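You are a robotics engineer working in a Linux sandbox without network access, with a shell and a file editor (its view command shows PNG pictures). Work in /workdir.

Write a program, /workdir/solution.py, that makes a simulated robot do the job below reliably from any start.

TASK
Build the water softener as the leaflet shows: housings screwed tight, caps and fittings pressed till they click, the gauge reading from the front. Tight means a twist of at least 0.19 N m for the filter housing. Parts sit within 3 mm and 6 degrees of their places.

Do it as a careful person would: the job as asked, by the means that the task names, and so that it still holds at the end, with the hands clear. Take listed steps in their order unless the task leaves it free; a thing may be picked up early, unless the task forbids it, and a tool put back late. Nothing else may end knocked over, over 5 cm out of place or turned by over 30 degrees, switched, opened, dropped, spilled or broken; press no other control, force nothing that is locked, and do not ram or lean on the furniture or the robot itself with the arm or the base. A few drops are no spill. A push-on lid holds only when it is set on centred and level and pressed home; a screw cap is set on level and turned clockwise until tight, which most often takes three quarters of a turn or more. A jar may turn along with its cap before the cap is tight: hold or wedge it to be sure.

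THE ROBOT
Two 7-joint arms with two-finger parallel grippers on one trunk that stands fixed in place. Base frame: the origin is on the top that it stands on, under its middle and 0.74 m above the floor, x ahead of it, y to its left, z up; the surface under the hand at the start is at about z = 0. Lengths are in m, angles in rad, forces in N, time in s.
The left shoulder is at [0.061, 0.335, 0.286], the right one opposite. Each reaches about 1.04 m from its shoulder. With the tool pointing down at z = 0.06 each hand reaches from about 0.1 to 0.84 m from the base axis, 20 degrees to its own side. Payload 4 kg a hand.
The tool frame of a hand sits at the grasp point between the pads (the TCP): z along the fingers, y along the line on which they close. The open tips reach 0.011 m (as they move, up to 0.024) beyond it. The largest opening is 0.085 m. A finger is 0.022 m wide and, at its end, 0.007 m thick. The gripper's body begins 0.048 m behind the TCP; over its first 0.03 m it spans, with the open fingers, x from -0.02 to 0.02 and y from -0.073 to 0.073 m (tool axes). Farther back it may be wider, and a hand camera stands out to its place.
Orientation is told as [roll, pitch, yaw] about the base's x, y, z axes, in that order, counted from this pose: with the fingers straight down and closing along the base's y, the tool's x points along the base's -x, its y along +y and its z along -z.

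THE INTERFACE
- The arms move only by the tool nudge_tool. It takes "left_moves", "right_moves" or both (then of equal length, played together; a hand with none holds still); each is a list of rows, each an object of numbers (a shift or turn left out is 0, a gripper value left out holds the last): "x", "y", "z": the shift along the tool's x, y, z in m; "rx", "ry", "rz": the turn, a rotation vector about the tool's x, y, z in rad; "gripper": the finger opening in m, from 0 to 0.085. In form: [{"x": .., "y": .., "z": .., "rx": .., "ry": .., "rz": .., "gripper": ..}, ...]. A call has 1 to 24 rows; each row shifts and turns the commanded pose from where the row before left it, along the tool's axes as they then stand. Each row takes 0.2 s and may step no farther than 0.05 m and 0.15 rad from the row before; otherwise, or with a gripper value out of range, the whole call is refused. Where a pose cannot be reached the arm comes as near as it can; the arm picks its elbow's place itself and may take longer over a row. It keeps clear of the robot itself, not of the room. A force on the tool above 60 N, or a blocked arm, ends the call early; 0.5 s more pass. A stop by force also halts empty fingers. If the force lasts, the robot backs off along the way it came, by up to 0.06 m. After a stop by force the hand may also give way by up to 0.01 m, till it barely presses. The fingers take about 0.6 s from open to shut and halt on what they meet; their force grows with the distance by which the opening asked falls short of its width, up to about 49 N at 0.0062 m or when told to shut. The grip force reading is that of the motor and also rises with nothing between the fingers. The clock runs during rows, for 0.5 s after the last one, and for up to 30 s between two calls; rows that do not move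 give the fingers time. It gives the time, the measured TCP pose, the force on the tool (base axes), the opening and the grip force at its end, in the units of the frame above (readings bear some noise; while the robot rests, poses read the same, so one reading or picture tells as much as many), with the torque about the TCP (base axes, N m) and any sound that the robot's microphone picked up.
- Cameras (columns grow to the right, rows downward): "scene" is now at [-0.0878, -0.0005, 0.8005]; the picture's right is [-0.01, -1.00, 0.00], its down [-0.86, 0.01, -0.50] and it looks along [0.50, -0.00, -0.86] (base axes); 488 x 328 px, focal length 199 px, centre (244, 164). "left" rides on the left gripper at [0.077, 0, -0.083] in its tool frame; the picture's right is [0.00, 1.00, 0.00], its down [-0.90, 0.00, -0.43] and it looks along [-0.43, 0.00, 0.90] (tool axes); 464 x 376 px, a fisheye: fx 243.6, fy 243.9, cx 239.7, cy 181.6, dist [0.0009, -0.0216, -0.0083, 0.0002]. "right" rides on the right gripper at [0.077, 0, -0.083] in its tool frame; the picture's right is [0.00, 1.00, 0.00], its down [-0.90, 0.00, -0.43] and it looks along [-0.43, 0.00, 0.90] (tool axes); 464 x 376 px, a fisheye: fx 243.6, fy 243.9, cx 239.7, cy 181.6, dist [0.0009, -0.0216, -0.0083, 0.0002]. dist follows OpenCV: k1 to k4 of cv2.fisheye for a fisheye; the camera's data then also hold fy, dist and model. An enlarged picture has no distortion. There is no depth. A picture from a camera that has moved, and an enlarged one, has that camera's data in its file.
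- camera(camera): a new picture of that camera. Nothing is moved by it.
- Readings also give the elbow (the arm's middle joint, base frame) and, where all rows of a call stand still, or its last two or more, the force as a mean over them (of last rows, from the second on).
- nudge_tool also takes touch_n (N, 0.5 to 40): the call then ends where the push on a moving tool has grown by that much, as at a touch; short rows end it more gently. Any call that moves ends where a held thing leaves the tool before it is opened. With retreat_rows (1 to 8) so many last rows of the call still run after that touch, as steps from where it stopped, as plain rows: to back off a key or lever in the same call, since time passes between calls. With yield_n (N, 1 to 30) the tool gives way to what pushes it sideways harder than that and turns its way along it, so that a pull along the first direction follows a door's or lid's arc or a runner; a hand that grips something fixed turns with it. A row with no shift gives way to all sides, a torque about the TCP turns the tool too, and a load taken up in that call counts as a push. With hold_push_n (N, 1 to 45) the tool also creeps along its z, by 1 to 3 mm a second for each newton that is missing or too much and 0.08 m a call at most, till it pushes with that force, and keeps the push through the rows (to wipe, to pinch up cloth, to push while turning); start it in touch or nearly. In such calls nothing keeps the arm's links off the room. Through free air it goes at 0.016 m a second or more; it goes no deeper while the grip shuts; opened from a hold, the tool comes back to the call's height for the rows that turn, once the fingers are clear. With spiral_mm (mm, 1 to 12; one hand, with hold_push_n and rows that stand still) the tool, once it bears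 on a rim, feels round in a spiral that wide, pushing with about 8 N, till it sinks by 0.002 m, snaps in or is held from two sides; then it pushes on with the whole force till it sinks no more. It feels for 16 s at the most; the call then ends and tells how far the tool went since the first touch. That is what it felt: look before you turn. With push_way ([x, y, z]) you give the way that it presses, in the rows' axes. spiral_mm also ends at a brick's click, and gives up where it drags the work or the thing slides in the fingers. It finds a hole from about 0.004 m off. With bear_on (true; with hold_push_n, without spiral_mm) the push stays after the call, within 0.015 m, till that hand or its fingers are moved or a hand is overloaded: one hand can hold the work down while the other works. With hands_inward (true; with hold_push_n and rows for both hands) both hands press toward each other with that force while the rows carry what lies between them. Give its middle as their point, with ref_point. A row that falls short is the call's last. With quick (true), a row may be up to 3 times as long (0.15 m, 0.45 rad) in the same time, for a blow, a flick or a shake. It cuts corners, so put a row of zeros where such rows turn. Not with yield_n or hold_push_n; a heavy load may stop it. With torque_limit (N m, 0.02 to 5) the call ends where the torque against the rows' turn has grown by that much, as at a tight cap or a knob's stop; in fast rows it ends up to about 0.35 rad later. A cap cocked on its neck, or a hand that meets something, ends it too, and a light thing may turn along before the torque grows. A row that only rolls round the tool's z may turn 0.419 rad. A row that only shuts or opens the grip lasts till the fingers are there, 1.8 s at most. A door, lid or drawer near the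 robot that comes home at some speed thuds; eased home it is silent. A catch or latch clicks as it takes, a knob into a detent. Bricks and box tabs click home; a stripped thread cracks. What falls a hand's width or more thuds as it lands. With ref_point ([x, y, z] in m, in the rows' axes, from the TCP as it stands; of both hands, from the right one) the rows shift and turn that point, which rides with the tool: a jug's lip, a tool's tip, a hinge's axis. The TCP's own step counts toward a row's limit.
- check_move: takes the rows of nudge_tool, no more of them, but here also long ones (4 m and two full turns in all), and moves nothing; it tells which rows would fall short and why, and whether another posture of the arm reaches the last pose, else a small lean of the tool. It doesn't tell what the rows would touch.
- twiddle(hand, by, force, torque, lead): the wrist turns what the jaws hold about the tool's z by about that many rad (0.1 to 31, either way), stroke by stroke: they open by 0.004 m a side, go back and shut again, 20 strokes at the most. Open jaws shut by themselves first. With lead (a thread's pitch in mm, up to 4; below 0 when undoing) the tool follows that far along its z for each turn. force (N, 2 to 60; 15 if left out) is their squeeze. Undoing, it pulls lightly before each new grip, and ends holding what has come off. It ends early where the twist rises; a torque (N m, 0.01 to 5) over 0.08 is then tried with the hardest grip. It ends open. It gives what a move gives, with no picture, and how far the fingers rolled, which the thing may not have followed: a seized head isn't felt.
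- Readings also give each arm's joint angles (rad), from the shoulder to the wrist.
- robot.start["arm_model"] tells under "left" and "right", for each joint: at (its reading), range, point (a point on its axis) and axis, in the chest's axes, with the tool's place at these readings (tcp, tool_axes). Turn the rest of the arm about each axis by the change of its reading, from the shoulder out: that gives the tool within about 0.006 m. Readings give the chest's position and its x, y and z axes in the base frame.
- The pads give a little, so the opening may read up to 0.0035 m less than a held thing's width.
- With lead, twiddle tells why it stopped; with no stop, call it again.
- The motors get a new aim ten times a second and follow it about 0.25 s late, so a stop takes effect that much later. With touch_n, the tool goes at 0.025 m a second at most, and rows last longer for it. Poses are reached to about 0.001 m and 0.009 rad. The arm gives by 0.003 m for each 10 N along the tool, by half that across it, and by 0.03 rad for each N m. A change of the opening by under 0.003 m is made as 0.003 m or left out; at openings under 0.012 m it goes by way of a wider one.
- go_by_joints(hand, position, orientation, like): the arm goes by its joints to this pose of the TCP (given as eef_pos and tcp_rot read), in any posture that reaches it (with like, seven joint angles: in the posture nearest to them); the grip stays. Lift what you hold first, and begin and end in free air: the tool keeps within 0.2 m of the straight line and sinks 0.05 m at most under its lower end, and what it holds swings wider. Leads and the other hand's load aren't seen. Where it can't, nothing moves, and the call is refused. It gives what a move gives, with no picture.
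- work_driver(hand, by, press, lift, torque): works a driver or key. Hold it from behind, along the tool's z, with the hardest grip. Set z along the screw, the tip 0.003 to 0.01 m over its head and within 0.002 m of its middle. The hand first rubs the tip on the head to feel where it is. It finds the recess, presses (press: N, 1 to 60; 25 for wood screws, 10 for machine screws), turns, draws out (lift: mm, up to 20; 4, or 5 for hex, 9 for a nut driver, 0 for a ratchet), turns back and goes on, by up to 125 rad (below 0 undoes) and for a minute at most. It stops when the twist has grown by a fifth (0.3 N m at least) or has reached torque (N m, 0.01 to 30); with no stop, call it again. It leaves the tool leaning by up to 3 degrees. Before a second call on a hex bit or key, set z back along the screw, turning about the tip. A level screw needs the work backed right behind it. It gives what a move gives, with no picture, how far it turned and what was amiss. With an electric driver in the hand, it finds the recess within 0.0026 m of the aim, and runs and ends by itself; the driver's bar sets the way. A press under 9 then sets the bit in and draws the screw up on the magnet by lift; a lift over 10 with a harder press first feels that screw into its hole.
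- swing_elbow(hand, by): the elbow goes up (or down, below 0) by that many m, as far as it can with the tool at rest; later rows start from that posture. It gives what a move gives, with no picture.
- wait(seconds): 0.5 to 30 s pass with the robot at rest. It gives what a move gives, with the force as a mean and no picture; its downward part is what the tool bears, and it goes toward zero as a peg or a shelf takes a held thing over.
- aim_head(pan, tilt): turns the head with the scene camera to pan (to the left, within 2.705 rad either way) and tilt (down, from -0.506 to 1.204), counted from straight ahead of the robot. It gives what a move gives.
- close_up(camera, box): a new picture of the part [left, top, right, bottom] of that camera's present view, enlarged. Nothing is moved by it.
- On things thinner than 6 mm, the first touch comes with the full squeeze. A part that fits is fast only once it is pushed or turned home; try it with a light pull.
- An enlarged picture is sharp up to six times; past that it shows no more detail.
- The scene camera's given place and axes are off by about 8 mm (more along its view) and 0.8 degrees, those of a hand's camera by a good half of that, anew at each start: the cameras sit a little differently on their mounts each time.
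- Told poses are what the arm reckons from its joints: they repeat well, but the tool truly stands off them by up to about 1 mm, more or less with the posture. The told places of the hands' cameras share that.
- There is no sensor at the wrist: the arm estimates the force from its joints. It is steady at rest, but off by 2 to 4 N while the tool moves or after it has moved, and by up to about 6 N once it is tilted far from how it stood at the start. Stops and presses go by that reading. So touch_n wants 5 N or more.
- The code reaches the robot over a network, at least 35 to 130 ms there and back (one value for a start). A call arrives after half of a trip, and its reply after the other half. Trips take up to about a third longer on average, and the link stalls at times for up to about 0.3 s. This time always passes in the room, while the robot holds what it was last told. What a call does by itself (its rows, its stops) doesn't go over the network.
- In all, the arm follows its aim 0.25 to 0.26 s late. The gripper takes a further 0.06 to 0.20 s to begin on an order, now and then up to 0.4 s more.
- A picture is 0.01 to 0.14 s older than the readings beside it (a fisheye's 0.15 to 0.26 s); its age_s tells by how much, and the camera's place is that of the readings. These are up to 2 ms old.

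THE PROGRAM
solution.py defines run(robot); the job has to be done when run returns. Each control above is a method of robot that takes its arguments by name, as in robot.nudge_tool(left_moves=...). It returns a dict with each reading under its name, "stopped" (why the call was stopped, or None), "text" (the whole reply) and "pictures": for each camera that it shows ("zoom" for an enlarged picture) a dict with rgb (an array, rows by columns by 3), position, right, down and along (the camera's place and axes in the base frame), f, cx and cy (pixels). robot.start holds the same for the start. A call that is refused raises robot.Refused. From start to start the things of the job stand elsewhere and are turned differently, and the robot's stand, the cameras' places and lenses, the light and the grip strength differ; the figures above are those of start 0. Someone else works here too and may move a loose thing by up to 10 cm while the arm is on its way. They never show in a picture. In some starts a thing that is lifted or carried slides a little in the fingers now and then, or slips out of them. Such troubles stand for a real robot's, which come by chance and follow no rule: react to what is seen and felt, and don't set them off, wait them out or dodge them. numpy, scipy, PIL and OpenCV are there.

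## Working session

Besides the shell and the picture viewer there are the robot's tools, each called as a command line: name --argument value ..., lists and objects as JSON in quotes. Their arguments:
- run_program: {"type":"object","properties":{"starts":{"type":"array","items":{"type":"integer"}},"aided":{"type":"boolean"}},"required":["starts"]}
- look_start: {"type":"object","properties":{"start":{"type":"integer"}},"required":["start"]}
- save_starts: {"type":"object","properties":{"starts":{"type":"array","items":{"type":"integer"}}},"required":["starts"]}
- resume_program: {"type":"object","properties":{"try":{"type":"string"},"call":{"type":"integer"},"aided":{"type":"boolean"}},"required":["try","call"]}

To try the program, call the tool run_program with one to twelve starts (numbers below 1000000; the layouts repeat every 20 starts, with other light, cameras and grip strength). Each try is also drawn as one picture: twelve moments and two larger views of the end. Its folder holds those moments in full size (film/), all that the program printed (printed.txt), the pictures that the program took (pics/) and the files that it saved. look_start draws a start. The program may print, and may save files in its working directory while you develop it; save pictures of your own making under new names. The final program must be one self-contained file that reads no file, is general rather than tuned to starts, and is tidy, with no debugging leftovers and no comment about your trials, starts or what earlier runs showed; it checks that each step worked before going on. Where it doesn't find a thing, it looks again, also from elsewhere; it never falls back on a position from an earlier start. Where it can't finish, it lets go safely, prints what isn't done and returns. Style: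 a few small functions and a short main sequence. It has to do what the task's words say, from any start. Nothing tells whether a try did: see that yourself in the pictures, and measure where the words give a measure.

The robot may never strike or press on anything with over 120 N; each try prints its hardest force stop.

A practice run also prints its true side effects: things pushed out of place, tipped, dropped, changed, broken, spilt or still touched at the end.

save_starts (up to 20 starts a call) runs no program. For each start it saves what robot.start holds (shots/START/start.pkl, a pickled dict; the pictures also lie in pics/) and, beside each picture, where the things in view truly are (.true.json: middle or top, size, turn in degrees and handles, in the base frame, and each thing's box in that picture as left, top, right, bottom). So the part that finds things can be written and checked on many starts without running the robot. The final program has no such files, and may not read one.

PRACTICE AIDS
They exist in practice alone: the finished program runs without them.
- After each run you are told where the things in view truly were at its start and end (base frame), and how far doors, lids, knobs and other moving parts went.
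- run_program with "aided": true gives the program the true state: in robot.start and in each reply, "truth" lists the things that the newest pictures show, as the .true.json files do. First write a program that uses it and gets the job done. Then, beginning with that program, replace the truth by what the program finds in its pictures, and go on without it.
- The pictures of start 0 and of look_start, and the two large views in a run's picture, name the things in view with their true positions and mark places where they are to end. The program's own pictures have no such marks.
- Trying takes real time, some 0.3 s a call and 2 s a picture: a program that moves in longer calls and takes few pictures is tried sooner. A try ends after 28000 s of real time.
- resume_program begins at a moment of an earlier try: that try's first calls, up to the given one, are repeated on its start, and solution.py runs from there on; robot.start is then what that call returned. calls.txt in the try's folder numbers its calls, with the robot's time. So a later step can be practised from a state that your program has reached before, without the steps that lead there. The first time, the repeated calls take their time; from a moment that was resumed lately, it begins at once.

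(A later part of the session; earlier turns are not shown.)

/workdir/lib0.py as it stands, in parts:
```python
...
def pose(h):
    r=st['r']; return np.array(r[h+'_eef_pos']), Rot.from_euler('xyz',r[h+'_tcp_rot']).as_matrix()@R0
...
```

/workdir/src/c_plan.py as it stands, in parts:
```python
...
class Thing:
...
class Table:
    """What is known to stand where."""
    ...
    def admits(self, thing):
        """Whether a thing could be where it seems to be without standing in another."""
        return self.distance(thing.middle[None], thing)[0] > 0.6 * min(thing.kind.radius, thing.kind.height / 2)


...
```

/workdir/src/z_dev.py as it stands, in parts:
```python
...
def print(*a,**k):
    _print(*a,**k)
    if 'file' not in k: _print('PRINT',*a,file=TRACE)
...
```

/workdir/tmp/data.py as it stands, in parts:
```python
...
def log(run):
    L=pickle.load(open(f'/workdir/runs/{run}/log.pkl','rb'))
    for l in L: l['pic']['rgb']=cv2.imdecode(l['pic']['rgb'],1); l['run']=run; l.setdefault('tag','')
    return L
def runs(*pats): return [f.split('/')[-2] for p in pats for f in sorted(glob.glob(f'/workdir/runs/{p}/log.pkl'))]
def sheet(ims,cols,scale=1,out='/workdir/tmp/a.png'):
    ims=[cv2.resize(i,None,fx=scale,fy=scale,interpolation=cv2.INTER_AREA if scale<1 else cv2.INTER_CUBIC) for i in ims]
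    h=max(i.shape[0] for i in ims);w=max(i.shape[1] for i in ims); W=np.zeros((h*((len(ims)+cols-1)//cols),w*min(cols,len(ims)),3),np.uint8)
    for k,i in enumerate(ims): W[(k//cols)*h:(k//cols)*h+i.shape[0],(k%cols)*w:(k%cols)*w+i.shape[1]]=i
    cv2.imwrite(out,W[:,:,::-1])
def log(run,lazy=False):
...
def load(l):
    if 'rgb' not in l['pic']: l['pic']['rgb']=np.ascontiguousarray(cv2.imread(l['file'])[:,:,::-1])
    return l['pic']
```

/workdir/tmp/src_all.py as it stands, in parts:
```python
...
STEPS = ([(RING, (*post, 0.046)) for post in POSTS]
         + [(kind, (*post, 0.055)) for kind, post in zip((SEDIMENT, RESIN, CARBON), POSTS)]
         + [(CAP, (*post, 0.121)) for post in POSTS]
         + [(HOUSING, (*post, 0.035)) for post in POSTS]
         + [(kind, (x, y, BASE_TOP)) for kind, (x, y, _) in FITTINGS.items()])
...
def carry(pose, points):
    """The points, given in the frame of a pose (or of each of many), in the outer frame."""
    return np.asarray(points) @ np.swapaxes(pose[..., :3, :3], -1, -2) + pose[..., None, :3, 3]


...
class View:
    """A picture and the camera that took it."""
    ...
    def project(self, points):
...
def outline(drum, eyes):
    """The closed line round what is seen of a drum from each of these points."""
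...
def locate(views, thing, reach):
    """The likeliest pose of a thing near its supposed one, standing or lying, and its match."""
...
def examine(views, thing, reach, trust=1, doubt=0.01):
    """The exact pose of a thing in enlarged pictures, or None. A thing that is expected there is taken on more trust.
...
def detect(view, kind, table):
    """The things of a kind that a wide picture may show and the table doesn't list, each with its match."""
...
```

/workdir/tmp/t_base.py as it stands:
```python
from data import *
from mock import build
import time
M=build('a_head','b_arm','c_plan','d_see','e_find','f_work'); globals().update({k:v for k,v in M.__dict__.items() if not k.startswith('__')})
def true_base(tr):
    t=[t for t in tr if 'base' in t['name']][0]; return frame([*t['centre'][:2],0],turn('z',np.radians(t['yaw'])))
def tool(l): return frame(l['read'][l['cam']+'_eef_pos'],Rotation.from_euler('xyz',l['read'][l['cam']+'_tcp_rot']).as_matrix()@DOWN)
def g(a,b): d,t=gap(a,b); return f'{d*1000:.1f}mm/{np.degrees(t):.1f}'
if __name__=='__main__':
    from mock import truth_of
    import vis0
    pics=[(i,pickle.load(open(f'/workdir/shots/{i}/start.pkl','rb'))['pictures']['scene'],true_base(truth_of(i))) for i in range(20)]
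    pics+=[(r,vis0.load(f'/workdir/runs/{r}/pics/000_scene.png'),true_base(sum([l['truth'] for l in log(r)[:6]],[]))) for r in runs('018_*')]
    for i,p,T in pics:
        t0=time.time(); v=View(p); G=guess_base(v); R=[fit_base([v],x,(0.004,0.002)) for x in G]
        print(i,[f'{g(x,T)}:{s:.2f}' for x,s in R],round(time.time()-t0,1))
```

```bash
cd /workdir; for s in 0 2 5 7 9; do echo "--- $s"; grep -E "^FELL|PRINT|left the tool" runs/023_start$s/trace.txt | cut -c1-200 | sed -e 's/  */ /g'; done; grep -B8 -A2 "PRINT" runs/023_start9/trace.txt | cut -c1-250
```

```text
--- 0
FELL cartridge cap from [ 0.306 -0.073 0.109] went 0.072 [0.255, -0.022, 0.013] 38 27.0 off base 0.061
FELL cartridge cap from [0.212 0.032 0.067] went 0.006 [0.215, 0.027, 0.011] 0 -45.0 off base 0.124
FELL blending knob unseen
FELL pressure gauge from [ 0.544 -0.269 0.069] went 0.01 [0.554, -0.269, 0.011] 0 -25.0 off base 0.045
FELL cartridge cap from [ 0.285 -0.053 0.14 ] went 0.166 [0.381, 0.082, 0.012] 90 45.0 off base 0.065
PRINT filter housing it is no longer where it was
FELL sediment cartridge from [ 0.403 -0.161 0.143] went 0.062 [0.452, -0.199, 0.051] 90 79.0 off base -0.064
FELL carbon cartridge from [ 0.282 -0.016 0.129] went 0.061 [0.33, 0.02, 0.018] 90 -28.0 off base 0.044
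FELL sealing ring from [ 0.303 -0.117 0.116] went 0.1 [0.248, -0.201, 0.005] 0 154.0 off base 0.088
FELL filter housing from [ 0.593 -0.273 0.122] went 0.091 [0.67, -0.321, 0.032] 90 98.0 off base 0.16
FELL resin cartridge from [ 0.306 -0.028 0.114] went 0.081 [0.234, -0.065, 0.018] 90 -52.0 off base 0.042
--- 2
FELL cartridge cap from [ 0.48 -0.175 0.146] went 0.008 [0.487, -0.18, 0.041] 0 -146.0 off base -0.059
FELL cartridge cap from [ 0.246 -0.004 0.077] went 0.007 [0.24, -0.001, 0.015] 22 -45.0 off base 0.14
FELL blending knob unseen
178 260.8 R slide<travel<let_fall<_run [0.6845, -0.4422, 0.0819] [0.003, 0.0, 1.571] F [0.1, 0.0, 0.6] w 0.0212 0.0 STOP stopped in row 1 (right hand): the held thing left the tool 
PRINT pressure gauge it slipped out of the fingers
FELL cartridge cap from [ 0.223 -0.033 0.099] went 0.057 [0.265, -0.072, 0.007] 180 142.0 off base 0.067
FELL filter housing from [ 0.663 -0.295 0.109] went 0.074 [0.676, -0.367, 0.033] 90 19.0 off base 0.13
FELL sediment cartridge from [0.316 0.025 0.086] went 0.077 [0.263, -0.031, 0.018] 90 -46.0 off base 0.108
FELL carbon cartridge from [ 0.249 -0.007 0.118] went 0.069 [0.204, 0.046, 0.022] 90 41.0 off base 0.19
FELL sealing ring from [ 0.416 -0.149 0.094] went 0.007 [0.422, -0.153, 0.039] 0 -45.0 off base -0.027
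PRINT filter housing it is no longer where it was
FELL resin cartridge from [ 0.344 -0.073 0.118] went 0.085 [0.354, 0.011, 0.018] 90 -150.0 off base 0.142
--- 5
FELL cartridge cap from [ 0.304 -0.061 0.128] went 0.063 [0.329, -0.003, 0.012] 90 -131.0 off base 0.034
FELL cartridge cap from [ 0.334 -0.08 0.126] went 0.004 [0.337, -0.083, 0.053] 0 -141.0 off base -0.025
FELL blending knob unseen
FELL pressure gauge from [ 0.556 -0.385 0.076] went 0.03 [0.538, -0.361, 0.015] 180 101.0 off base 0.087
FELL cartridge cap from [ 0.353 -0.089 0.121] went 0.086 [0.287, -0.033, 0.007] 0 -117.0 off base 0.035
FELL filter housing from [ 0.591 -0.294 0.106] went 0.07 [0.601, -0.364, 0.033] 90 44.0 off base 0.139
FELL sediment cartridge from [0.285 0.038 0.089] went 0.057 [0.245, 0.079, 0.022] 90 -135.0 off base 0.136
FELL carbon cartridge from [0.225 0.108 0.137] went 0.085 [0.232, 0.023, 0.022] 90 1.0 off base 0.113
FELL sealing ring from [ 0.325 -0.094 0.114] went 0.114 [0.211, -0.102, 0.005] 0 -100.0 off base 0.054
FELL filter housing from [ 0.639 -0.244 0.121] went 0.08 [0.701, -0.295, 0.033] 90 -129.0 off base 0.177
FELL resin cartridge from [ 0.307 -0.002 0.108] went 0.195 [0.189, 0.153, 0.022] 90 117.0 off base 0.225
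--- 7
FELL cartridge cap from [0.521 0.272 0.077] went 0.004 [0.519, 0.268, 0.007] 0 -135.0 off base 0.023
FELL cartridge cap from [0.523 0.299 0.095] went 0.01 [0.523, 0.309, 0.007] 0 -134.0 off base 0.04
FELL blending knob unseen
FELL pressure gauge from [ 0.235 -0.011 0.072] went 0.005 [0.237, -0.006, 0.017] 28 -119.0 off base 0.071
FELL cartridge cap from [0.477 0.311 0.132] went 0.021 [0.457, 0.302, 0.012] 90 52.0 off base 0.013
FELL filter housing from [0.279 0.005 0.155] went 0.134 [0.405, -0.039, 0.029] 90 135.0 off base 0.052
FELL sediment cartridge from [0.465 0.174 0.119] went 0.046 [0.509, 0.162, 0.018] 90 -108.0 off base 0.045
FELL carbon cartridge from [0.544 0.32 0.118] went 0.069 [0.594, 0.368, 0.022] 90 123.0 off base 0.117
FELL sealing ring from [0.529 0.357 0.048] went 0.025 [0.546, 0.375, 0.009] 180 46.0 off base 0.109
FELL filter housing from [ 0.291 -0.114 0.105] went 0.098 [0.23, -0.191, 0.032] 90 0.0 off base 0.25
FELL resin cartridge from [0.563 0.279 0.104] went 0.037 [0.527, 0.288, 0.017] 90 -131.0 off base 0.025
--- 9
FELL cartridge cap from [0.225 0.236 0.111] went 0.067 [0.233, 0.303, 0.016] 32 -86.0 off base 0.096
FELL cartridge cap from [0.276 0.362 0.056] went 0.003 [0.277, 0.36, 0.011] 0 -90.0 off base 0.161
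PRINT blending knob the arm did not get there
FELL pressure gauge from [ 0.23 -0.035 0.073] went 0.029 [0.239, -0.007, 0.011] 0 -89.0 off base 0.074
FELL cartridge cap from [0.331 0.256 0.12 ] went 0.036 [0.347, 0.289, 0.016] 90 -10.0 off base 0.106
FELL filter housing from [ 0.305 -0.129 0.127] went 0.001 [0.304, -0.128, 0.056] 0 -97.0 off base 0.179
FELL sediment cartridge from [0.282 0.259 0.103] went 0.036 [0.28, 0.223, 0.035] 55 -87.0 off base 0.028
FELL carbon cartridge from [0.36 0.189 0.14 ] went 0.043 [0.334, 0.224, 0.018] 90 -153.0 off base 0.04
FELL sealing ring from [0.196 0.226 0.111] went 0.014 [0.203, 0.237, 0.005] 180 61.0 off base 0.025
FELL filter housing from [ 0.381 -0.121 0.139] went 0.003 [0.38, -0.118, 0.056] 0 -34.0 off base 0.153
FELL resin cartridge from [0.316 0.294 0.104] went 0.005 [0.314, 0.289, 0.041] 0 -90.0 off base 0.099
129 178.3 L swing<travel<go<outlook {'off': 0.06} [0.3635, 0.4105, 0.2598] [0.002, 0.0, -2.616] F [-0.5, 0.7, -0.9] w 0.0329 0.0  
131   picture 45 look<_run left 
133   picture 46 look<_run left [199, 158, 277, 236]
== plan blending knob right final cost 9.0 width 0.026 lean 0.15 0.15 [0.2992 0.0792 0.034 ] cpu 23
  REFUSED swing<travel<go<approach right {'position': [0.099, -0.294, 0.212], 'orientation': [-0.003, 0.08, 1.812], 'like': [1.079, -0.553, -0.0, 2.525, 0.059, 1.228, -2.43]} it found no way there; nothing moved
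134 182.5 R swing<travel<go<approach {'off': 0.04} [-0.0095, -0.184, 0.2811] [-0.006, 0.019, 2.805] F [0.4, -1.2, -0.9] w 0.0851 0.1  
135 184.1 R swing<travel<go<approach {'off': 0.03} [0.0494, -0.206, 0.2601] [-0.005, 0.037, 2.472] F [-0.4, -0.1, -0.7] w 0.0851 0.0  
  REFUSED swing<travel<go<approach right {'position': [0.086, -0.247, 0.237], 'orientation': [-0.004, 0.062, 2.141], 'like': [1.372, -0.477, -0.018, 2.416, 0.04, 1.245, -2.402]} it found no way there; nothing moved
PRINT blending knob the arm did not get there
136 185.1 R slide<rise<recover<_run  [0.0492, -0.2066, 0.2607] [-0.005, 0.038, 2.472] F [-0.6, 0.0, -0.6] w 0.0851 0.1  
== plan pressure gauge right final cost 8.7 width 0.032 lean 0.3 0.3 [0.221 0.096 0.034] cpu 23
```

```bash
cd /workdir/tmp && cat > v1.py <<'E'
from data import *
ims=[]
for r in runs('023_*'):
    for l in log(r,True):
        if 'fell' in l and l['fell'][0] in('blending knob','pressure gauge','cartridge cap') and (l['fell'][1]['tilt']>20 or l['fell'][0]=='blending knob'):
            im=load(l)['rgb'].copy(); cv2.putText(im,f"{r[-1]} {l['i']} t{l['fell'][1]['tilt']}",(5,40),0,1.4,(255,0,0),3); ims.append((l['fell'][0],im))
ims=[i for k,i in sorted(ims,key=lambda x:x[0])]; print(len(ims))
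sheet(ims[:42],7,0.37)
E
python v1.py
```

```text
20
```

View /workdir/tmp/a.png

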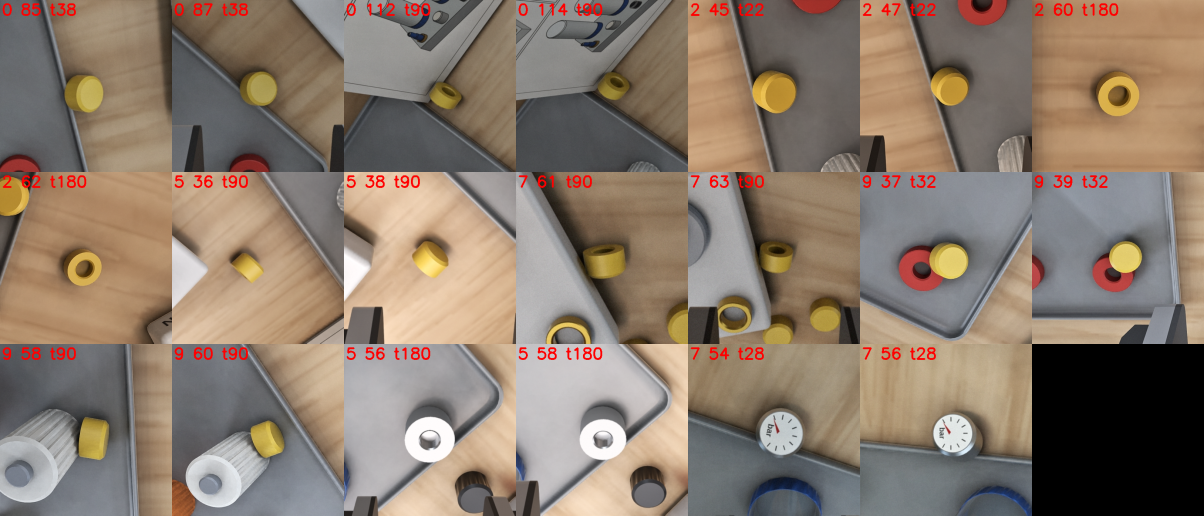

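```bash
cd /workdir/tmp && cat t_dim.py | head -30; python - <<'E'
import json,glob,numpy as np
for s in (1,3):
    T={}
    for f in glob.glob(f'/workdir/shots/{s}/pics/*.true.json'):
        j=json.load(open(f)); j=j if isinstance(j,list) else j['things']
        for t in j: T[(t['name'],tuple(t['centre']))]=t
    print([ (t['name'],t['centre'],t['size'],t['yaw']) for t in T.values() if 'tray' in t['name']])
from data import *
for r in runs('023_*','022_*'):
    for l in log(r,True):
        for t in l['truth']:
            if 'tray' in t['name']:
                c=np.array(t['centre'][:2]); a=np.radians(t['yaw']); R=np.array([[np.cos(a),-np.sin(a)],[np.sin(a),np.cos(a)]])
                print(r,t['size'],[(u['name'][:8],((np.array(u['centre'][:2])-c)@R*1000).round().tolist()) for u in l['truth'] if np.linalg.norm(np.array(u['centre'][:2])-c)<0.16]); break
        else: continue
        break
E
```

```text
"""two-view fits at the hover poses against the truth"""
from t_base import *
CAL=pickle.load(open('cal.pkl','rb')); KINDS={k.name:k for k,_ in STEPS}
def view(l,off=None):
    if l['cam']=='scene': return View(l['pic'])
    T=tool(l); return View(l['pic'],T@CAL[l['run'],l['cam']][0]@np.linalg.inv(T))
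def paint(v,looks,pose,im=None,col=(255,0,255)):
    im=v.picture['rgb'].copy() if im is None else im
    for c,s in looks:
        P=carry(pose,outline(s,carry(np.linalg.inv(pose),[v.eye]))[0] if isinstance(s,tuple) else s)
        for u,w in v.project(P): cv2.circle(im,(int(np.clip(u,-1e4,1e4)*16),int(np.clip(w,-1e4,1e4)*16)),14,col,-1,cv2.LINE_AA,4)
    return im
if __name__=='__main__':
  ims={}; R={}
  for r in runs('018_*'):
    L=log(r)
    for i,l in enumerate(L):
        if not l['tag'].startswith('zoom'): continue
        k=KINDS[l['tag'][5:]]; V=[view(l),view(L[i+2])]; T=tool(L[i+2])
        ts=[t for t in L[i+1]['truth'] if t['name']==k.name]
        t=min(ts,key=lambda t:np.linalg.norm(t['centre'][:2]-T[:2,3])) if ts else dict(centre=[*T[:2,3],0],tilt=0,foot_top_z=[0.004])
        if np.linalg.norm(t['centre'][:2]-T[:2,3])>0.025: continue
        place=np.r_[t['centre'][:2],t['foot_top_z'][0]]; pitch=LYING*(t['tilt']>45)
        P=resting(k,place,HEADINGS if pitch else [0],pitch); ray=V[0].eye-place; ray/=ray[2]
        fits=[climb(V,k.looks,p,[EAST,NORTH,(*ray,0,0,0)]+[(0,0,0,0,0,40)]*bool(pitch),(0.002,0.001,0.0005,0.00025,0.00012),(0,0,k.height/2)) for p in P[np.argsort(-match(V,k.looks,P,0.003))[:4]]]
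        p,s=max(fits,key=lambda f:f[1]); e=Thing(k,p).place-place
        R.setdefault(k.name,[]).append([e@T[:3,0]*1000,e@T[:3,1]*1000,e[2]*1000,s]); ims.setdefault(k.name,[]).append(paint(V[1],k.looks,p))
  for k,v in R.items(): v=np.array(v); print(k,len(v),'mean',v.mean(0),'sd',v.std(0),'z',v[:,2],'min',v[:,3].min().round(2))
  pickle.dump(ims,open('ims.pkl','wb')); sheet([i for k,v in ims.items() for i in v[:2]],5,0.7)
[]
[]
022_start3 [0.25, 0.31, 0.012] [('sediment', [75.0, 20.0]), ('sealing ', [-1.0, -110.0]), ('resin ca', [-1.0, 21.0]), ('carbon c', [-76.0, 21.0]), ('cartridg', [75.0, -48.0]), ('cartridg', [-0.0, -48.0]), ('parts tr', [0.0, 0.0])]
022_start4 [0.25, 0.31, 0.012] [('sediment', [75.0, 20.0]), ('resin ca', [-0.0, 20.0]), ('sealing ', [-75.0, -110.0]), ('carbon c', [-75.0, 20.0]), ('cartridg', [75.0, -48.0]), ('cartridg', [-0.0, -48.0]), ('cartridg', [-75.0, -48.0]), ('parts tr', [0.0, 0.0])]
```

```bash
cd /workdir/tmp && cat > t_drop.py <<'E'
from t_base import *
KINDS={k.name:k for k,_ in STEPS}
def paint(v,kind,pose,im=None,col=(255,0,255)):
    im=v.picture['rgb'].copy() if im is None else im
    eye=(np.linalg.inv(pose)@np.r_[v.eye,1])[None,:3]
    for d in kind.body:
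        cv2.polylines(im,[(v.project(carry(pose,outline(d,eye)[0]))*8).astype(np.int32)],True,col,2,cv2.LINE_AA,3)
    cv2.circle(im,tuple(int(x) for x in v.project(pose[:3,3])),7,(0,255,0),-1)
    return im
want=sys.argv[1]; ims=[]; t0=time.time()
for r in runs('023_*'):
    L=log(r,True); P=[l['plan'] for l in L if 'plan' in l]
    for l in L:
        if 'wide' not in l or want not in l['wide'][0]: continue
        name,t,vp=l['wide']; kind=KINDS[name]; v=View(load(l)); v.pose=vp
        p=[x['plan'] for x in L[:l['i']] if 'plan' in x][-1]
        tb=Table(); tb.base=p['base']; tb.spots=p['spots']; tb.things=[Thing(KINDS[n],q,s) for i,(n,q,s) in enumerate(p['things']) if i!=p['thing']]
        z=L[l['i']+1]; c=np.array(t['centre'])
        c=np.array(min([u['centre'] for u in z['truth'] if u['name']==name]+[c+1],key=lambda u:np.linalg.norm(u-c)))
        H=sorted([h for h in detect(v,kind,tb) if tb.admits(h[0])],key=lambda h:-h[1]); near=[i for i,h in enumerate(H) if np.linalg.norm((h[0].middle-c)[:2])<0.02+kind.height/2]
        out=f"{r[-1]}:{l['i']} {name[:5]} t{t['tilt']} "
        zv=View(load(z)); zv.pose=z['fell'][2]
        if near:
            h,s=H[near[0]]; out+=f"wide #{near[0]} {s:.2f} t{np.degrees(h.pitch):.0f} e{np.linalg.norm(h.middle-c)*1000:.0f}"
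            q,s=locate([zv],h,0.02); q2=examine([zv],h,0.02,9); th=Thing(kind,q if q2 is None else q2)
            out+=f" | zoom {s:.2f} t{np.degrees(th.pitch):.0f} e{((th.middle-c)*1000).round()}"; im=paint(zv,kind,th.pose)
        else: out+=f"MISSED {[round(h[1],2) for h in H[:2]]}"; im=zv.picture['rgb'].copy()
        cv2.putText(im,f"{r[-1]}:{l['i']}",(5,40),0,1.4,(255,0,0),3); ims.append(im); print(out)
        l['pic'].pop('rgb'); z['pic'].pop('rgb')
sheet(ims,8,0.33); print(time.time()-t0)
E
python t_drop.py housing; python t_drop.py "n cartridge"; python t_drop.py "t cartridge"
```

```text
0:140 filte t90 wide #1 0.52 t90 e2 | zoom 0.45 t90 e[1. 2. 1.]
0:142 filte t90 wide #1 0.59 t90 e9 | zoom 0.46 t90 e[1. 1. 1.]
2:66 filte t90 MISSED [np.float64(0.73), np.float64(0.73)]
2:68 filte t90 wide #1 0.41 t90 e17 | zoom 0.52 t90 e[ 2. -1.  0.]
5:69 filte t90 MISSED [np.float64(0.67), np.float64(0.67)]
5:71 filte t90 wide #0 0.61 t90 e3 | zoom 0.49 t90 e[-1.  1.  0.]
5:97 filte t90 wide #1 0.58 t90 e1 | zoom 0.42 t90 e[0. 2. 0.]
5:99 filte t90 wide #0 0.57 t90 e4 | zoom 0.43 t90 e[ 3. -4.  0.]
7:67 filte t90 MISSED [np.float64(0.74), np.float64(0.5)]
7:69 filte t90 MISSED [np.float64(0.71), np.float64(0.44)]
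7:95 filte t90 MISSED [np.float64(0.58), np.float64(0.46)]
7:97 filte t90 wide #0 0.52 t90 e7 | zoom 0.45 t90 e[-2. -3.  1.]
9:64 filte t0 MISSED [np.float64(0.49)]
9:66 filte t0 MISSED []
9:92 filte t0 MISSED []
9:94 filte t0 MISSED [np.float64(0.41)]
4.423517465591431
0:126 carbo t90 wide #0 0.78 t90 e5 | zoom 0.80 t90 e[ 2. -2.  4.]
0:128 carbo t90 wide #0 0.85 t90 e9 | zoom 0.86 t90 e[-3. -9.  3.]
0:147 resin t90 wide #0 0.58 t90 e4 | zoom 0.61 t90 e[-0. -0.  3.]
0:149 resin t90 wide #0 0.56 t90 e4 | zoom 0.49 t90 e[-1.  1.  4.]
2:80 carbo t90 wide #0 0.73 t90 e3 | zoom 0.57 t90 e[-0.  3. -1.]
2:82 carbo t90 wide #0 0.88 t90 e1 | zoom 0.85 t90 e[-0.  1. -1.]
2:95 resin t90 wide #0 0.66 t90 e4 | zoom 0.55 t90 e[-1.  1.  3.]
2:97 resin t90 wide #0 0.69 t90 e4 | zoom 0.60 t90 e[-2.  1.  3.]
5:83 carbo t90 wide #0 0.66 t90 e0 | zoom 0.58 t90 e[ 0.  1. -0.]
5:85 carbo t90 wide #0 0.82 t90 e1 | zoom 0.58 t90 e[-0.  0. -0.]
5:104 resin t90 wide #0 0.73 t90 e4 | zoom 0.71 t90 e[ 2. -0. -1.]
5:106 resin t90 wide #0 0.74 t90 e7 | zoom 0.70 t90 e[ 7.  3. -0.]
7:81 carbo t90 wide #0 0.72 t90 e2 | zoom 0.47 t90 e[-1. -0. -0.]
7:83 carbo t90 wide #0 0.80 t90 e1 | zoom 0.68 t90 e[-1. -0. -1.]
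7:102 resin t90 MISSED [np.float64(0.23), np.float64(0.2)]
7:104 resin t90 MISSED [np.float64(0.29)]
9:78 carbo t90 wide #0 0.61 t90 e4 | zoom 0.49 t90 e[0. 2. 3.]
9:80 carbo t90 wide #0 0.66 t90 e8 | zoom 0.61 t90 e[ 5. -7.  3.]
9:99 resin t0 wide #0 0.74 t0 e1 | zoom 0.82 t0 e[-0. -1. -1.]
9:101 resin t0 wide #0 0.69 t0 e2 | zoom 0.78 t0 e[-1. -0. -1.]
19.642515182495117
0:119 sedim t90 MISSED [np.float64(0.54), np.float64(0.51)]
0:121 sedim t90 wide #1 0.52 t90 e4 | zoom 0.55 t90 e[-7.  2.  1.]
2:73 sedim t90 MISSED [np.float64(0.63), np.float64(0.57)]
2:75 sedim t90 wide #0 0.83 t90 e5 | zoom 0.83 t90 e[2. 3. 4.]
5:76 sedim t90 wide #0 0.84 t90 e1 | zoom 0.76 t90 e[ 1. -0. -1.]
5:78 sedim t90 wide #2 0.55 t90 e6 | zoom 0.52 t90 e[ 1. -1. -1.]
7:74 sedim t90 MISSED [np.float64(0.56), np.float64(0.56)]
7:76 sedim t90 wide #0 0.76 t90 e6 | zoom 0.67 t90 e[-7.  3.  3.]
9:71 sedim t55 MISSED [np.float64(0.47), np.float64(0.45)]
9:73 sedim t55 MISSED [np.float64(0.54), np.float64(0.49)]
10.851361513137817
```

```bash
cd /workdir && ls && cat build.sh && wc -l src/*.py && cat src/a_head.py src/b_arm.py
```

```text
__pycache__
build.sh
kin0.py
lib0.py
mont.py
pics
runs
shots
solution.py
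src
start0
tmp
vis0.py
#!/bin/sh
cd /workdir; cat src/a_head.py src/b_arm.py src/c_plan.py src/d_see.py src/e_find.py src/f_work.py $([ "$1" = final ] || echo src/z_dev.py) > solution.py; python -m pyflakes solution.py 2>/dev/null; python -m py_compile solution.py
  144 src/a_head.py
  143 src/b_arm.py
  246 src/c_plan.py
  250 src/d_see.py
  160 src/e_find.py
  305 src/f_work.py
   41 src/x_drop.py
   27 src/x_probe.py
   55 src/x_survey.py
   85 src/z_dev.py
 1456 total
"""Builds the water softener of the leaflet with two arms and their cameras.

Lengths are in metres. A part's frame stands in the middle of its foot, with z up its axis. The base's frame stands on
the table under its middle, with x to the right and y to the back as seen from its front.
"""
from collections import Counter, namedtuple
from dataclasses import dataclass
from itertools import product

import cv2
import numpy as np
from scipy.ndimage import map_coordinates
from scipy.optimize import least_squares
from scipy.spatial import ConvexHull
from scipy.spatial.distance import cdist
from scipy.spatial.transform import Rotation


# A colour is log(red / green) + j log(green / blue), or for the greys the log of their brightness against the ground.
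RED, ORANGE, YELLOW, BRASS, GREEN, BLUE = 1 + 0.07j, 0.6 + 0.6j, 0.17 + 0.8j, 0.2 + 0.55j, -0.55 + 0.45j, -0.38 - 0.52j
COLLAR, NEEDLE, WHITE, GREY, BLACK = 0.6 * BLUE, 0.6 * RED, 0.6, -0.35, -0.8


# An upright cylinder. Of one with a wall, which is the band round a clear tube, only the near side shows.
Drum = namedtuple("Drum", "bottom top radius x y wall", defaults=(0, 0, 0))


@dataclass(frozen=True)
class Kind:
    name: str
    body: tuple             # drums
    looks: tuple            # pairs of a colour (None: any) and the drum that shows it
    low: float              # height of the fingertips over the foot in a grasp
    squeeze: float          # how far the opening asked falls short of the width
    joint: str              # "rest", "click" or "screw"
    entry: float            # how far above its seat the foot first meets what it goes on
    sure: float             # the least match in an enlarged picture

    @property
    def radius(self):
        return self.body[0].radius

    @property
    def height(self):
        return self.body[-1].top


def cartridge(name, colour):
    looks = (colour, Drum(0.0015, 0.0651, 0.0174)), (None, Drum(0.0665, 0.0735, 0.0058))
    return Kind(f"{name} cartridge", (Drum(0, 0.066, 0.0175), Drum(0.066, 0.073, 0.0058)), looks, 0.04, 0.007, "rest", 0.031, 0.5)


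def nipple(name, colour):
    looks = (colour, Drum(0.0004, 0.0247, 0.0082)), (colour, Drum(0.0247, 0.0425, 0.0061))
    return Kind(f"{name} nipple", (Drum(0, 0.024, 0.0085), Drum(0.024, 0.043, 0.007)), looks, 0.015, 0.01, "click", 0.009, 0.35)


RING = Kind("sealing ring", (Drum(0, 0.009, 0.016),), ((RED, Drum(0.0006, 0.0087, 0.016)),), 0.0015, 0.004, "rest", 0.04, 0.55)
SEDIMENT, RESIN, CARBON = cartridge("sediment", WHITE), cartridge("resin", ORANGE), cartridge("carbon", BLACK)
CAP = Kind("cartridge cap", (Drum(0, 0.014, 0.012),), ((YELLOW, Drum(0.0006, 0.0124, 0.012)),), 0.004, 0.01, "click", 0.007, 0.55)
HOUSING = Kind("filter housing", (Drum(0, 0.111, 0.029),), ((COLLAR, Drum(0.002, 0.014, 0.029, wall=0.0015)),), 0.085, 0.007, "screw", 0.1, 0.45)
INLET, OUTLET = nipple("inlet", BLUE), nipple("outlet", GREEN)
KNOB = Kind("blending knob", (Drum(0, 0.02, 0.013),), ((BLACK, Drum(0.0006, 0.0187, 0.013)),), 0.006, 0.01, "click", 0.009, 0.6)
GAUGE = Kind("pressure gauge", (Drum(0, 0.022, 0.016),), ((WHITE, Drum(0.0219, 0.022, 0.0136)),), 0.006, 0.01, "click", 0.009, 0.35)

BASE_HALF, BASE_TOP = np.array([0.138, 0.066]), 0.034
POSTS = [(x, 0.028) for x in (-0.09, 0, 0.09)]
FITTINGS = {INLET: (-0.115, -0.043, 0.0125), OUTLET: (0.115, -0.043, 0.0125),
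            KNOB: (0.04, -0.043, 0.0035), GAUGE: (-0.04, -0.043, 0.0055)}       # x, y and radius of socket or pin
FITTING_TOP = 0.043
STEPS = ([(RING, (*post, 0.046)) for post in POSTS]
         + [(kind, (*post, 0.055)) for kind, post in zip((SEDIMENT, RESIN, CARBON), POSTS)]
         + [(CAP, (*post, 0.121)) for post in POSTS]
         + [(HOUSING, (*post, 0.035)) for post in POSTS]
         + [(kind, (x, y, BASE_TOP)) for kind, (x, y, _) in FITTINGS.items()])

BASE_CORNERS = np.array([(*(BASE_HALF * corner), BASE_TOP - 0.002) for corner in ((1, 1), (-1, 1), (-1, -1), (1, -1))])
FLOORS = (0, 0.004)         # the table and a tray

EAST, NORTH = np.eye(6)[:2]
DOWN = np.diag([-1.0, 1.0, -1.0])
HEADINGS, LYING = np.arange(24) * np.pi / 12, np.pi / 2
HOVER = 0.07
CAMERA = np.array([0.077, 0, -0.083])       # in the tool frame
ROBOT_PILLARS = np.array([(0, 0, 0.05, 0.09), (0.045, 0, 0.033, 0.09), (0, 0, 0.03, 0.9), (-0.08, 0, 0.06, 0.9),
                          (0.06, 0.33, 0.058, 0.36), (0.06, -0.33, 0.058, 0.36)])      # x, y, radius, top
ROBOT_OUTLINE = np.array([(0.06, 0.35), (0.06, -0.35), (-0.15, 0.25), (-0.15, -0.25)])


class Trouble(Exception):
    """An attempt at a step has to be given up."""


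class Blocked(Trouble):
    """A grasp did not work and should not be tried again."""


# ---------------------------------------------------------------- geometry

def frame(position=(0, 0, 0), axes=np.eye(3)):
    position, axes = np.asarray(position, float), np.asarray(axes, float)
    out = np.zeros(np.broadcast_shapes(position.shape[:-1], axes.shape[:-2]) + (4, 4))
    out[..., :3, :3], out[..., :3, 3], out[..., 3, 3] = axes, position, 1
    return out


def turn(axis, angle):
    vector = np.asarray(angle, float)[..., None] * (np.eye(3)["xyz".index(axis)] if isinstance(axis, str) else axis)
    return Rotation.from_rotvec(vector.reshape(-1, 3)).as_matrix().reshape(vector.shape[:-1] + (3, 3))


def spin(angle):
    return frame(axes=turn("z", angle))


def raised(pose, by):
    return frame((0, 0, by)) @ pose


def carry(pose, points):
    """The points, given in the frame of a pose (or of each of many), in the outer frame."""
    return np.asarray(points) @ np.swapaxes(pose[..., :3, :3], -1, -2) + pose[..., None, :3, 3]


def gap(a, b):
    """Distance and angle between two poses."""
    return np.linalg.norm(a[:3, 3] - b[:3, 3]), Rotation.from_matrix(a[:3, :3].T @ b[:3, :3]).magnitude()


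def fingertip(width):
    """How far the fingertips reach beyond the TCP at this opening."""
    return 0.024 - 0.0572 * (1 - np.sqrt(1 - ((width / 2 - 0.006) / 0.0572) ** 2))


def hand_spheres(width):
    """Fingers, gripper, camera and wrist as rows of x, y, z, radius in the tool frame."""
    tip, half = fingertip(width), width / 2
    side = [(x, half + y, tip - z, 0) for x in (-0.011, 0, 0.011) for y in (0, 0.008) for z in (0, 0.018)]
    side += [(0, half + 0.008, tip - 0.036, 0.014), (0, half + 0.017, tip - 0.053, 0.016), (0, 0.05, -0.068, 0.023),
             (0, 0.018, -0.085, 0.037), (0.078, 0.025, -0.1, 0.022), (0.055, 0.028, -0.165, 0.026)]
    middle = [(0.078, 0, -0.095, 0.022), (0.05, 0, -0.12, 0.025)] + [(0, 0, z, 0.046) for z in (-0.135, -0.19, -0.25, -0.31)]
    return np.vstack([side, np.array(side) * (1, -1, 1, 1), middle])


# ---------------------------------------------------------------- arms

class Arm:
    """One arm: its kinematics, its last readings and its plain moves."""

    def __init__(self, robot, side):
        self.robot, self.side = robot, side
        model, chest = robot.start["arm_model"][side], np.array(robot.start["chest position"])
        self.at, self.limits = np.array(model["at"]), np.array(model["range"])
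        self.pivots, self.axes = model["point"] + chest, [a / np.linalg.norm(a) for a in np.array(model["axis"])]
        self.tool = frame(model["tcp"] + chest, np.transpose(model["tool_axes"]))
        self.upright, pivots, axes = (x[0] for x in self.forward(np.zeros((1, 7))))
        self.shoulder = np.r_[pivots[0, :2], pivots[1, 2]]
        self.lengths = np.diff(np.r_[pivots[1::2, 2], self.upright[2, 3]])
        self.sense = np.round(axes[:, 1] + axes[:, 2])
        self.held = None                        # the thing in the hand and its pose in the tool frame
        self.clicked = False
        self.keep(robot.start)
        self.aim = self.pose                    # the commanded pose
        self.lens, self.mount = View(robot.start["pictures"][side]), np.eye(4)
        self.camera = np.linalg.inv(self.pose) @ self.lens.pose

    def keep(self, reply):
        self.pose = frame(reply[f"{self.side}_eef_pos"], Rotation.from_euler("xyz", reply[f"{self.side}_tcp_rot"]).as_matrix() @ DOWN)
        self.joints, self.width = np.array(reply[f"{self.side}_joint angles"]), reply[f"{self.side}_gripper_width"]
        self.squeeze = reply[f"{self.side}_grip_force"]
        self.clicked |= "snap" in str(reply.get("heard"))
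        if self.held and "left the tool" in str(reply.get("stopped")):
            self.aim = self.pose
            raise Trouble("it slipped out of the fingers")
        return reply

    def forward(self, joints):
        """Tool poses, joint pivots and joint axes of many postures."""
        link, pivots, axes = frame(np.zeros((len(joints), 3))), [], []
        for angle, pivot, axis in zip((joints - self.at).T, self.pivots, self.axes):
            pivots.append(link[:, :3, :3] @ pivot + link[:, :3, 3])
            axes.append(link[:, :3, :3] @ axis)
            rotation = turn(axis, angle)
            link = link @ frame(pivot - rotation @ pivot, rotation)
        return link @ self.tool, np.stack(pivots, 1), np.stack(axes, 1)

    def solve(self, poses):
        """Elbow-up postures for many poses, and each one's least room to a joint's end (below 0: out of reach)."""
        upper, fore, hand = self.lengths
        x, y, z = (poses[:, :3, 3] - hand * poses[:, :3, 2] - self.shoulder).T
        elbow = np.arccos(np.clip((x * x + y * y + z * z - upper ** 2 - fore ** 2) / (2 * upper * fore), -1, 1))
        swing = np.arctan2(y, x)
        lift = np.arctan2(np.hypot(x, y), z) - np.arctan2(fore * np.sin(elbow), upper + fore * np.cos(elbow))
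        m = (turn("z", swing) @ turn("y", lift + elbow)).transpose(0, 2, 1) @ poses[:, :3, :3] @ self.upright[:3, :3].T
        flip = np.where(m[:, 0, 2] < -abs(m[:, 1, 2]), -1, 1)
        wrist = (np.arctan2(flip * m[:, 1, 2], flip * m[:, 0, 2]), flip * np.arccos(np.clip(m[:, 2, 2], -1, 1)),
                 np.arctan2(flip * m[:, 2, 1], -flip * m[:, 2, 0]))
        joints = np.column_stack([swing, lift, 0 * x, elbow, *wrist]) * self.sense
        room = np.minimum(joints - self.limits[:, 0], self.limits[:, 1] - joints) - (0, 0, 0, 0, 0.1, 0, 0.15)
        return joints, np.minimum(room.min(1), elbow - 0.3)

    def body(self, joints, width, load=None):
        """Spheres that cover the hand, its load and the arm's links in many postures: middles and radii."""
        poses, pivots, _ = self.forward(joints)
        spheres = hand_spheres(width) if load is None else np.vstack([hand_spheres(width), load])
        links = np.stack([pivots[:, 3] + t * (pivots[:, 5] - pivots[:, 3]) for t in (0, 0.25, 0.5, 0.75)]
                         + [(pivots[:, 3] * 2 + pivots[:, 1]) / 3], 1)
        return np.concatenate([carry(poses, spheres[:, :3]), links], 1), np.r_[spheres[:, 3], [0.052] * 5]

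    def rows(self, goal, step, start=None):
        """The rows of a straight line from the commanded pose."""
        start = self.aim if start is None else start
        shift, twist = goal[:3, 3] - start[:3, 3], Rotation.from_matrix(start[:3, :3].T @ goal[:3, :3]).as_rotvec()
        count = int(max(np.linalg.norm(shift) / step, np.linalg.norm(twist) / 0.14)) + 1
        axes = start[:3, :3] @ turn(twist, np.arange(count) / count)
        return [dict(zip(("x", "y", "z", "rx", "ry", "rz"), np.r_[shift @ a, twist] / count)) for a in axes]

    def nudge(self, rows, **options):
        return self.keep(self.robot.nudge_tool(**{f"{self.side}_moves": rows}, **options))

    def slide(self, goal, step=0.04, rest=0, **options):
        """Goes straight to a pose and rests there for some rows; tells whether nothing stopped it."""
        rows = self.rows(goal, step) + [{}] * rest
        for first in range(0, len(rows), 24):
            reply = self.nudge(rows[first:first + 24], **options)
            if reply["stopped"] or any("out of reach" in key for key in reply):
                self.aim = self.pose
                return False
        self.aim = goal
        return True

    def swing(self, goal, joints):
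        """Goes to a pose by the joints; tells whether the robot found a way."""
        orientation = Rotation.from_matrix(goal[:3, :3] @ DOWN).as_euler("xyz")
        try:
            reply = self.keep(self.robot.go_by_joints(hand=self.side, position=goal[:3, 3].tolist(),
                                                      orientation=orientation.tolist(), like=joints.tolist()))
        except self.robot.Refused:
            return False
        self.aim = self.pose if reply["stopped"] else goal
        return not reply["stopped"]

    def rise(self, by):
        self.slide(raised(self.aim, by), 0.02)

    def lower(self, goal):
        """Goes slowly to a pose; tells whether it touched something first."""
        return not self.slide(goal, 0.0025, rest=1, touch_n=8)

    def grip(self, width):
        self.nudge([{"gripper": float(np.clip(width, 0, 0.085))}])

    def holds(self, width):
        return -0.0036 < self.width - width < 0.002 and self.squeeze > 6

    def push(self, force, **options):
        """Presses straight down with this force and eases off again."""
        way = (-self.pose[2, :3]).tolist()
        reply = self.nudge([{}] * 10, hold_push_n=min(force, 45), push_way=way, **options)
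        if force > 45 and not self.clicked:
            reply = self.nudge(self.rows(raised(self.aim, -0.012), 0.001), touch_n=force - 45)
        if "limit" not in str(reply["stopped"]):
            self.nudge([{}] * 6, hold_push_n=2, push_way=way)
        self.aim = self.pose

    def look(self, point=None, span=0):
        """The view of the hand's camera at rest: all of it, or enlarged to this span round a point."""
        self.keep(self.robot.wait(seconds=0.5))
        self.aim, self.lens.pose = self.pose, self.pose @ self.mount @ self.camera
        correction = self.pose @ self.mount @ np.linalg.inv(self.pose)
        if point is None:
            return View(self.robot.camera(camera=self.side)["pictures"][self.side], correction)
        half = np.clip(span / 2 * self.lens.picture["f"] / np.linalg.norm(point - self.lens.eye), 39, 150)
        middle = np.clip(self.lens.project(point), half, np.array(self.lens.logs.shape[1::-1]) - half)
        box = [int(side) for side in (*(middle - half), *(middle + half))]
        return View(self.robot.close_up(camera=self.side, box=box)["pictures"]["zoom"], correction)

    def load(self):
        """Spheres that cover the held thing, in the tool frame."""
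        if self.held is None:
            return None
        thing, pose = self.held
        ring = thing.kind.radius * np.column_stack([np.cos(HEADINGS[::3]), np.sin(HEADINGS[::3]), np.zeros(8)])
        points = np.vstack([ring + (0, 0, z) for z in np.linspace(0, thing.kind.height, 3)] + [np.zeros(3)])
        return np.column_stack([carry(pose, points), np.zeros(len(points))])
```

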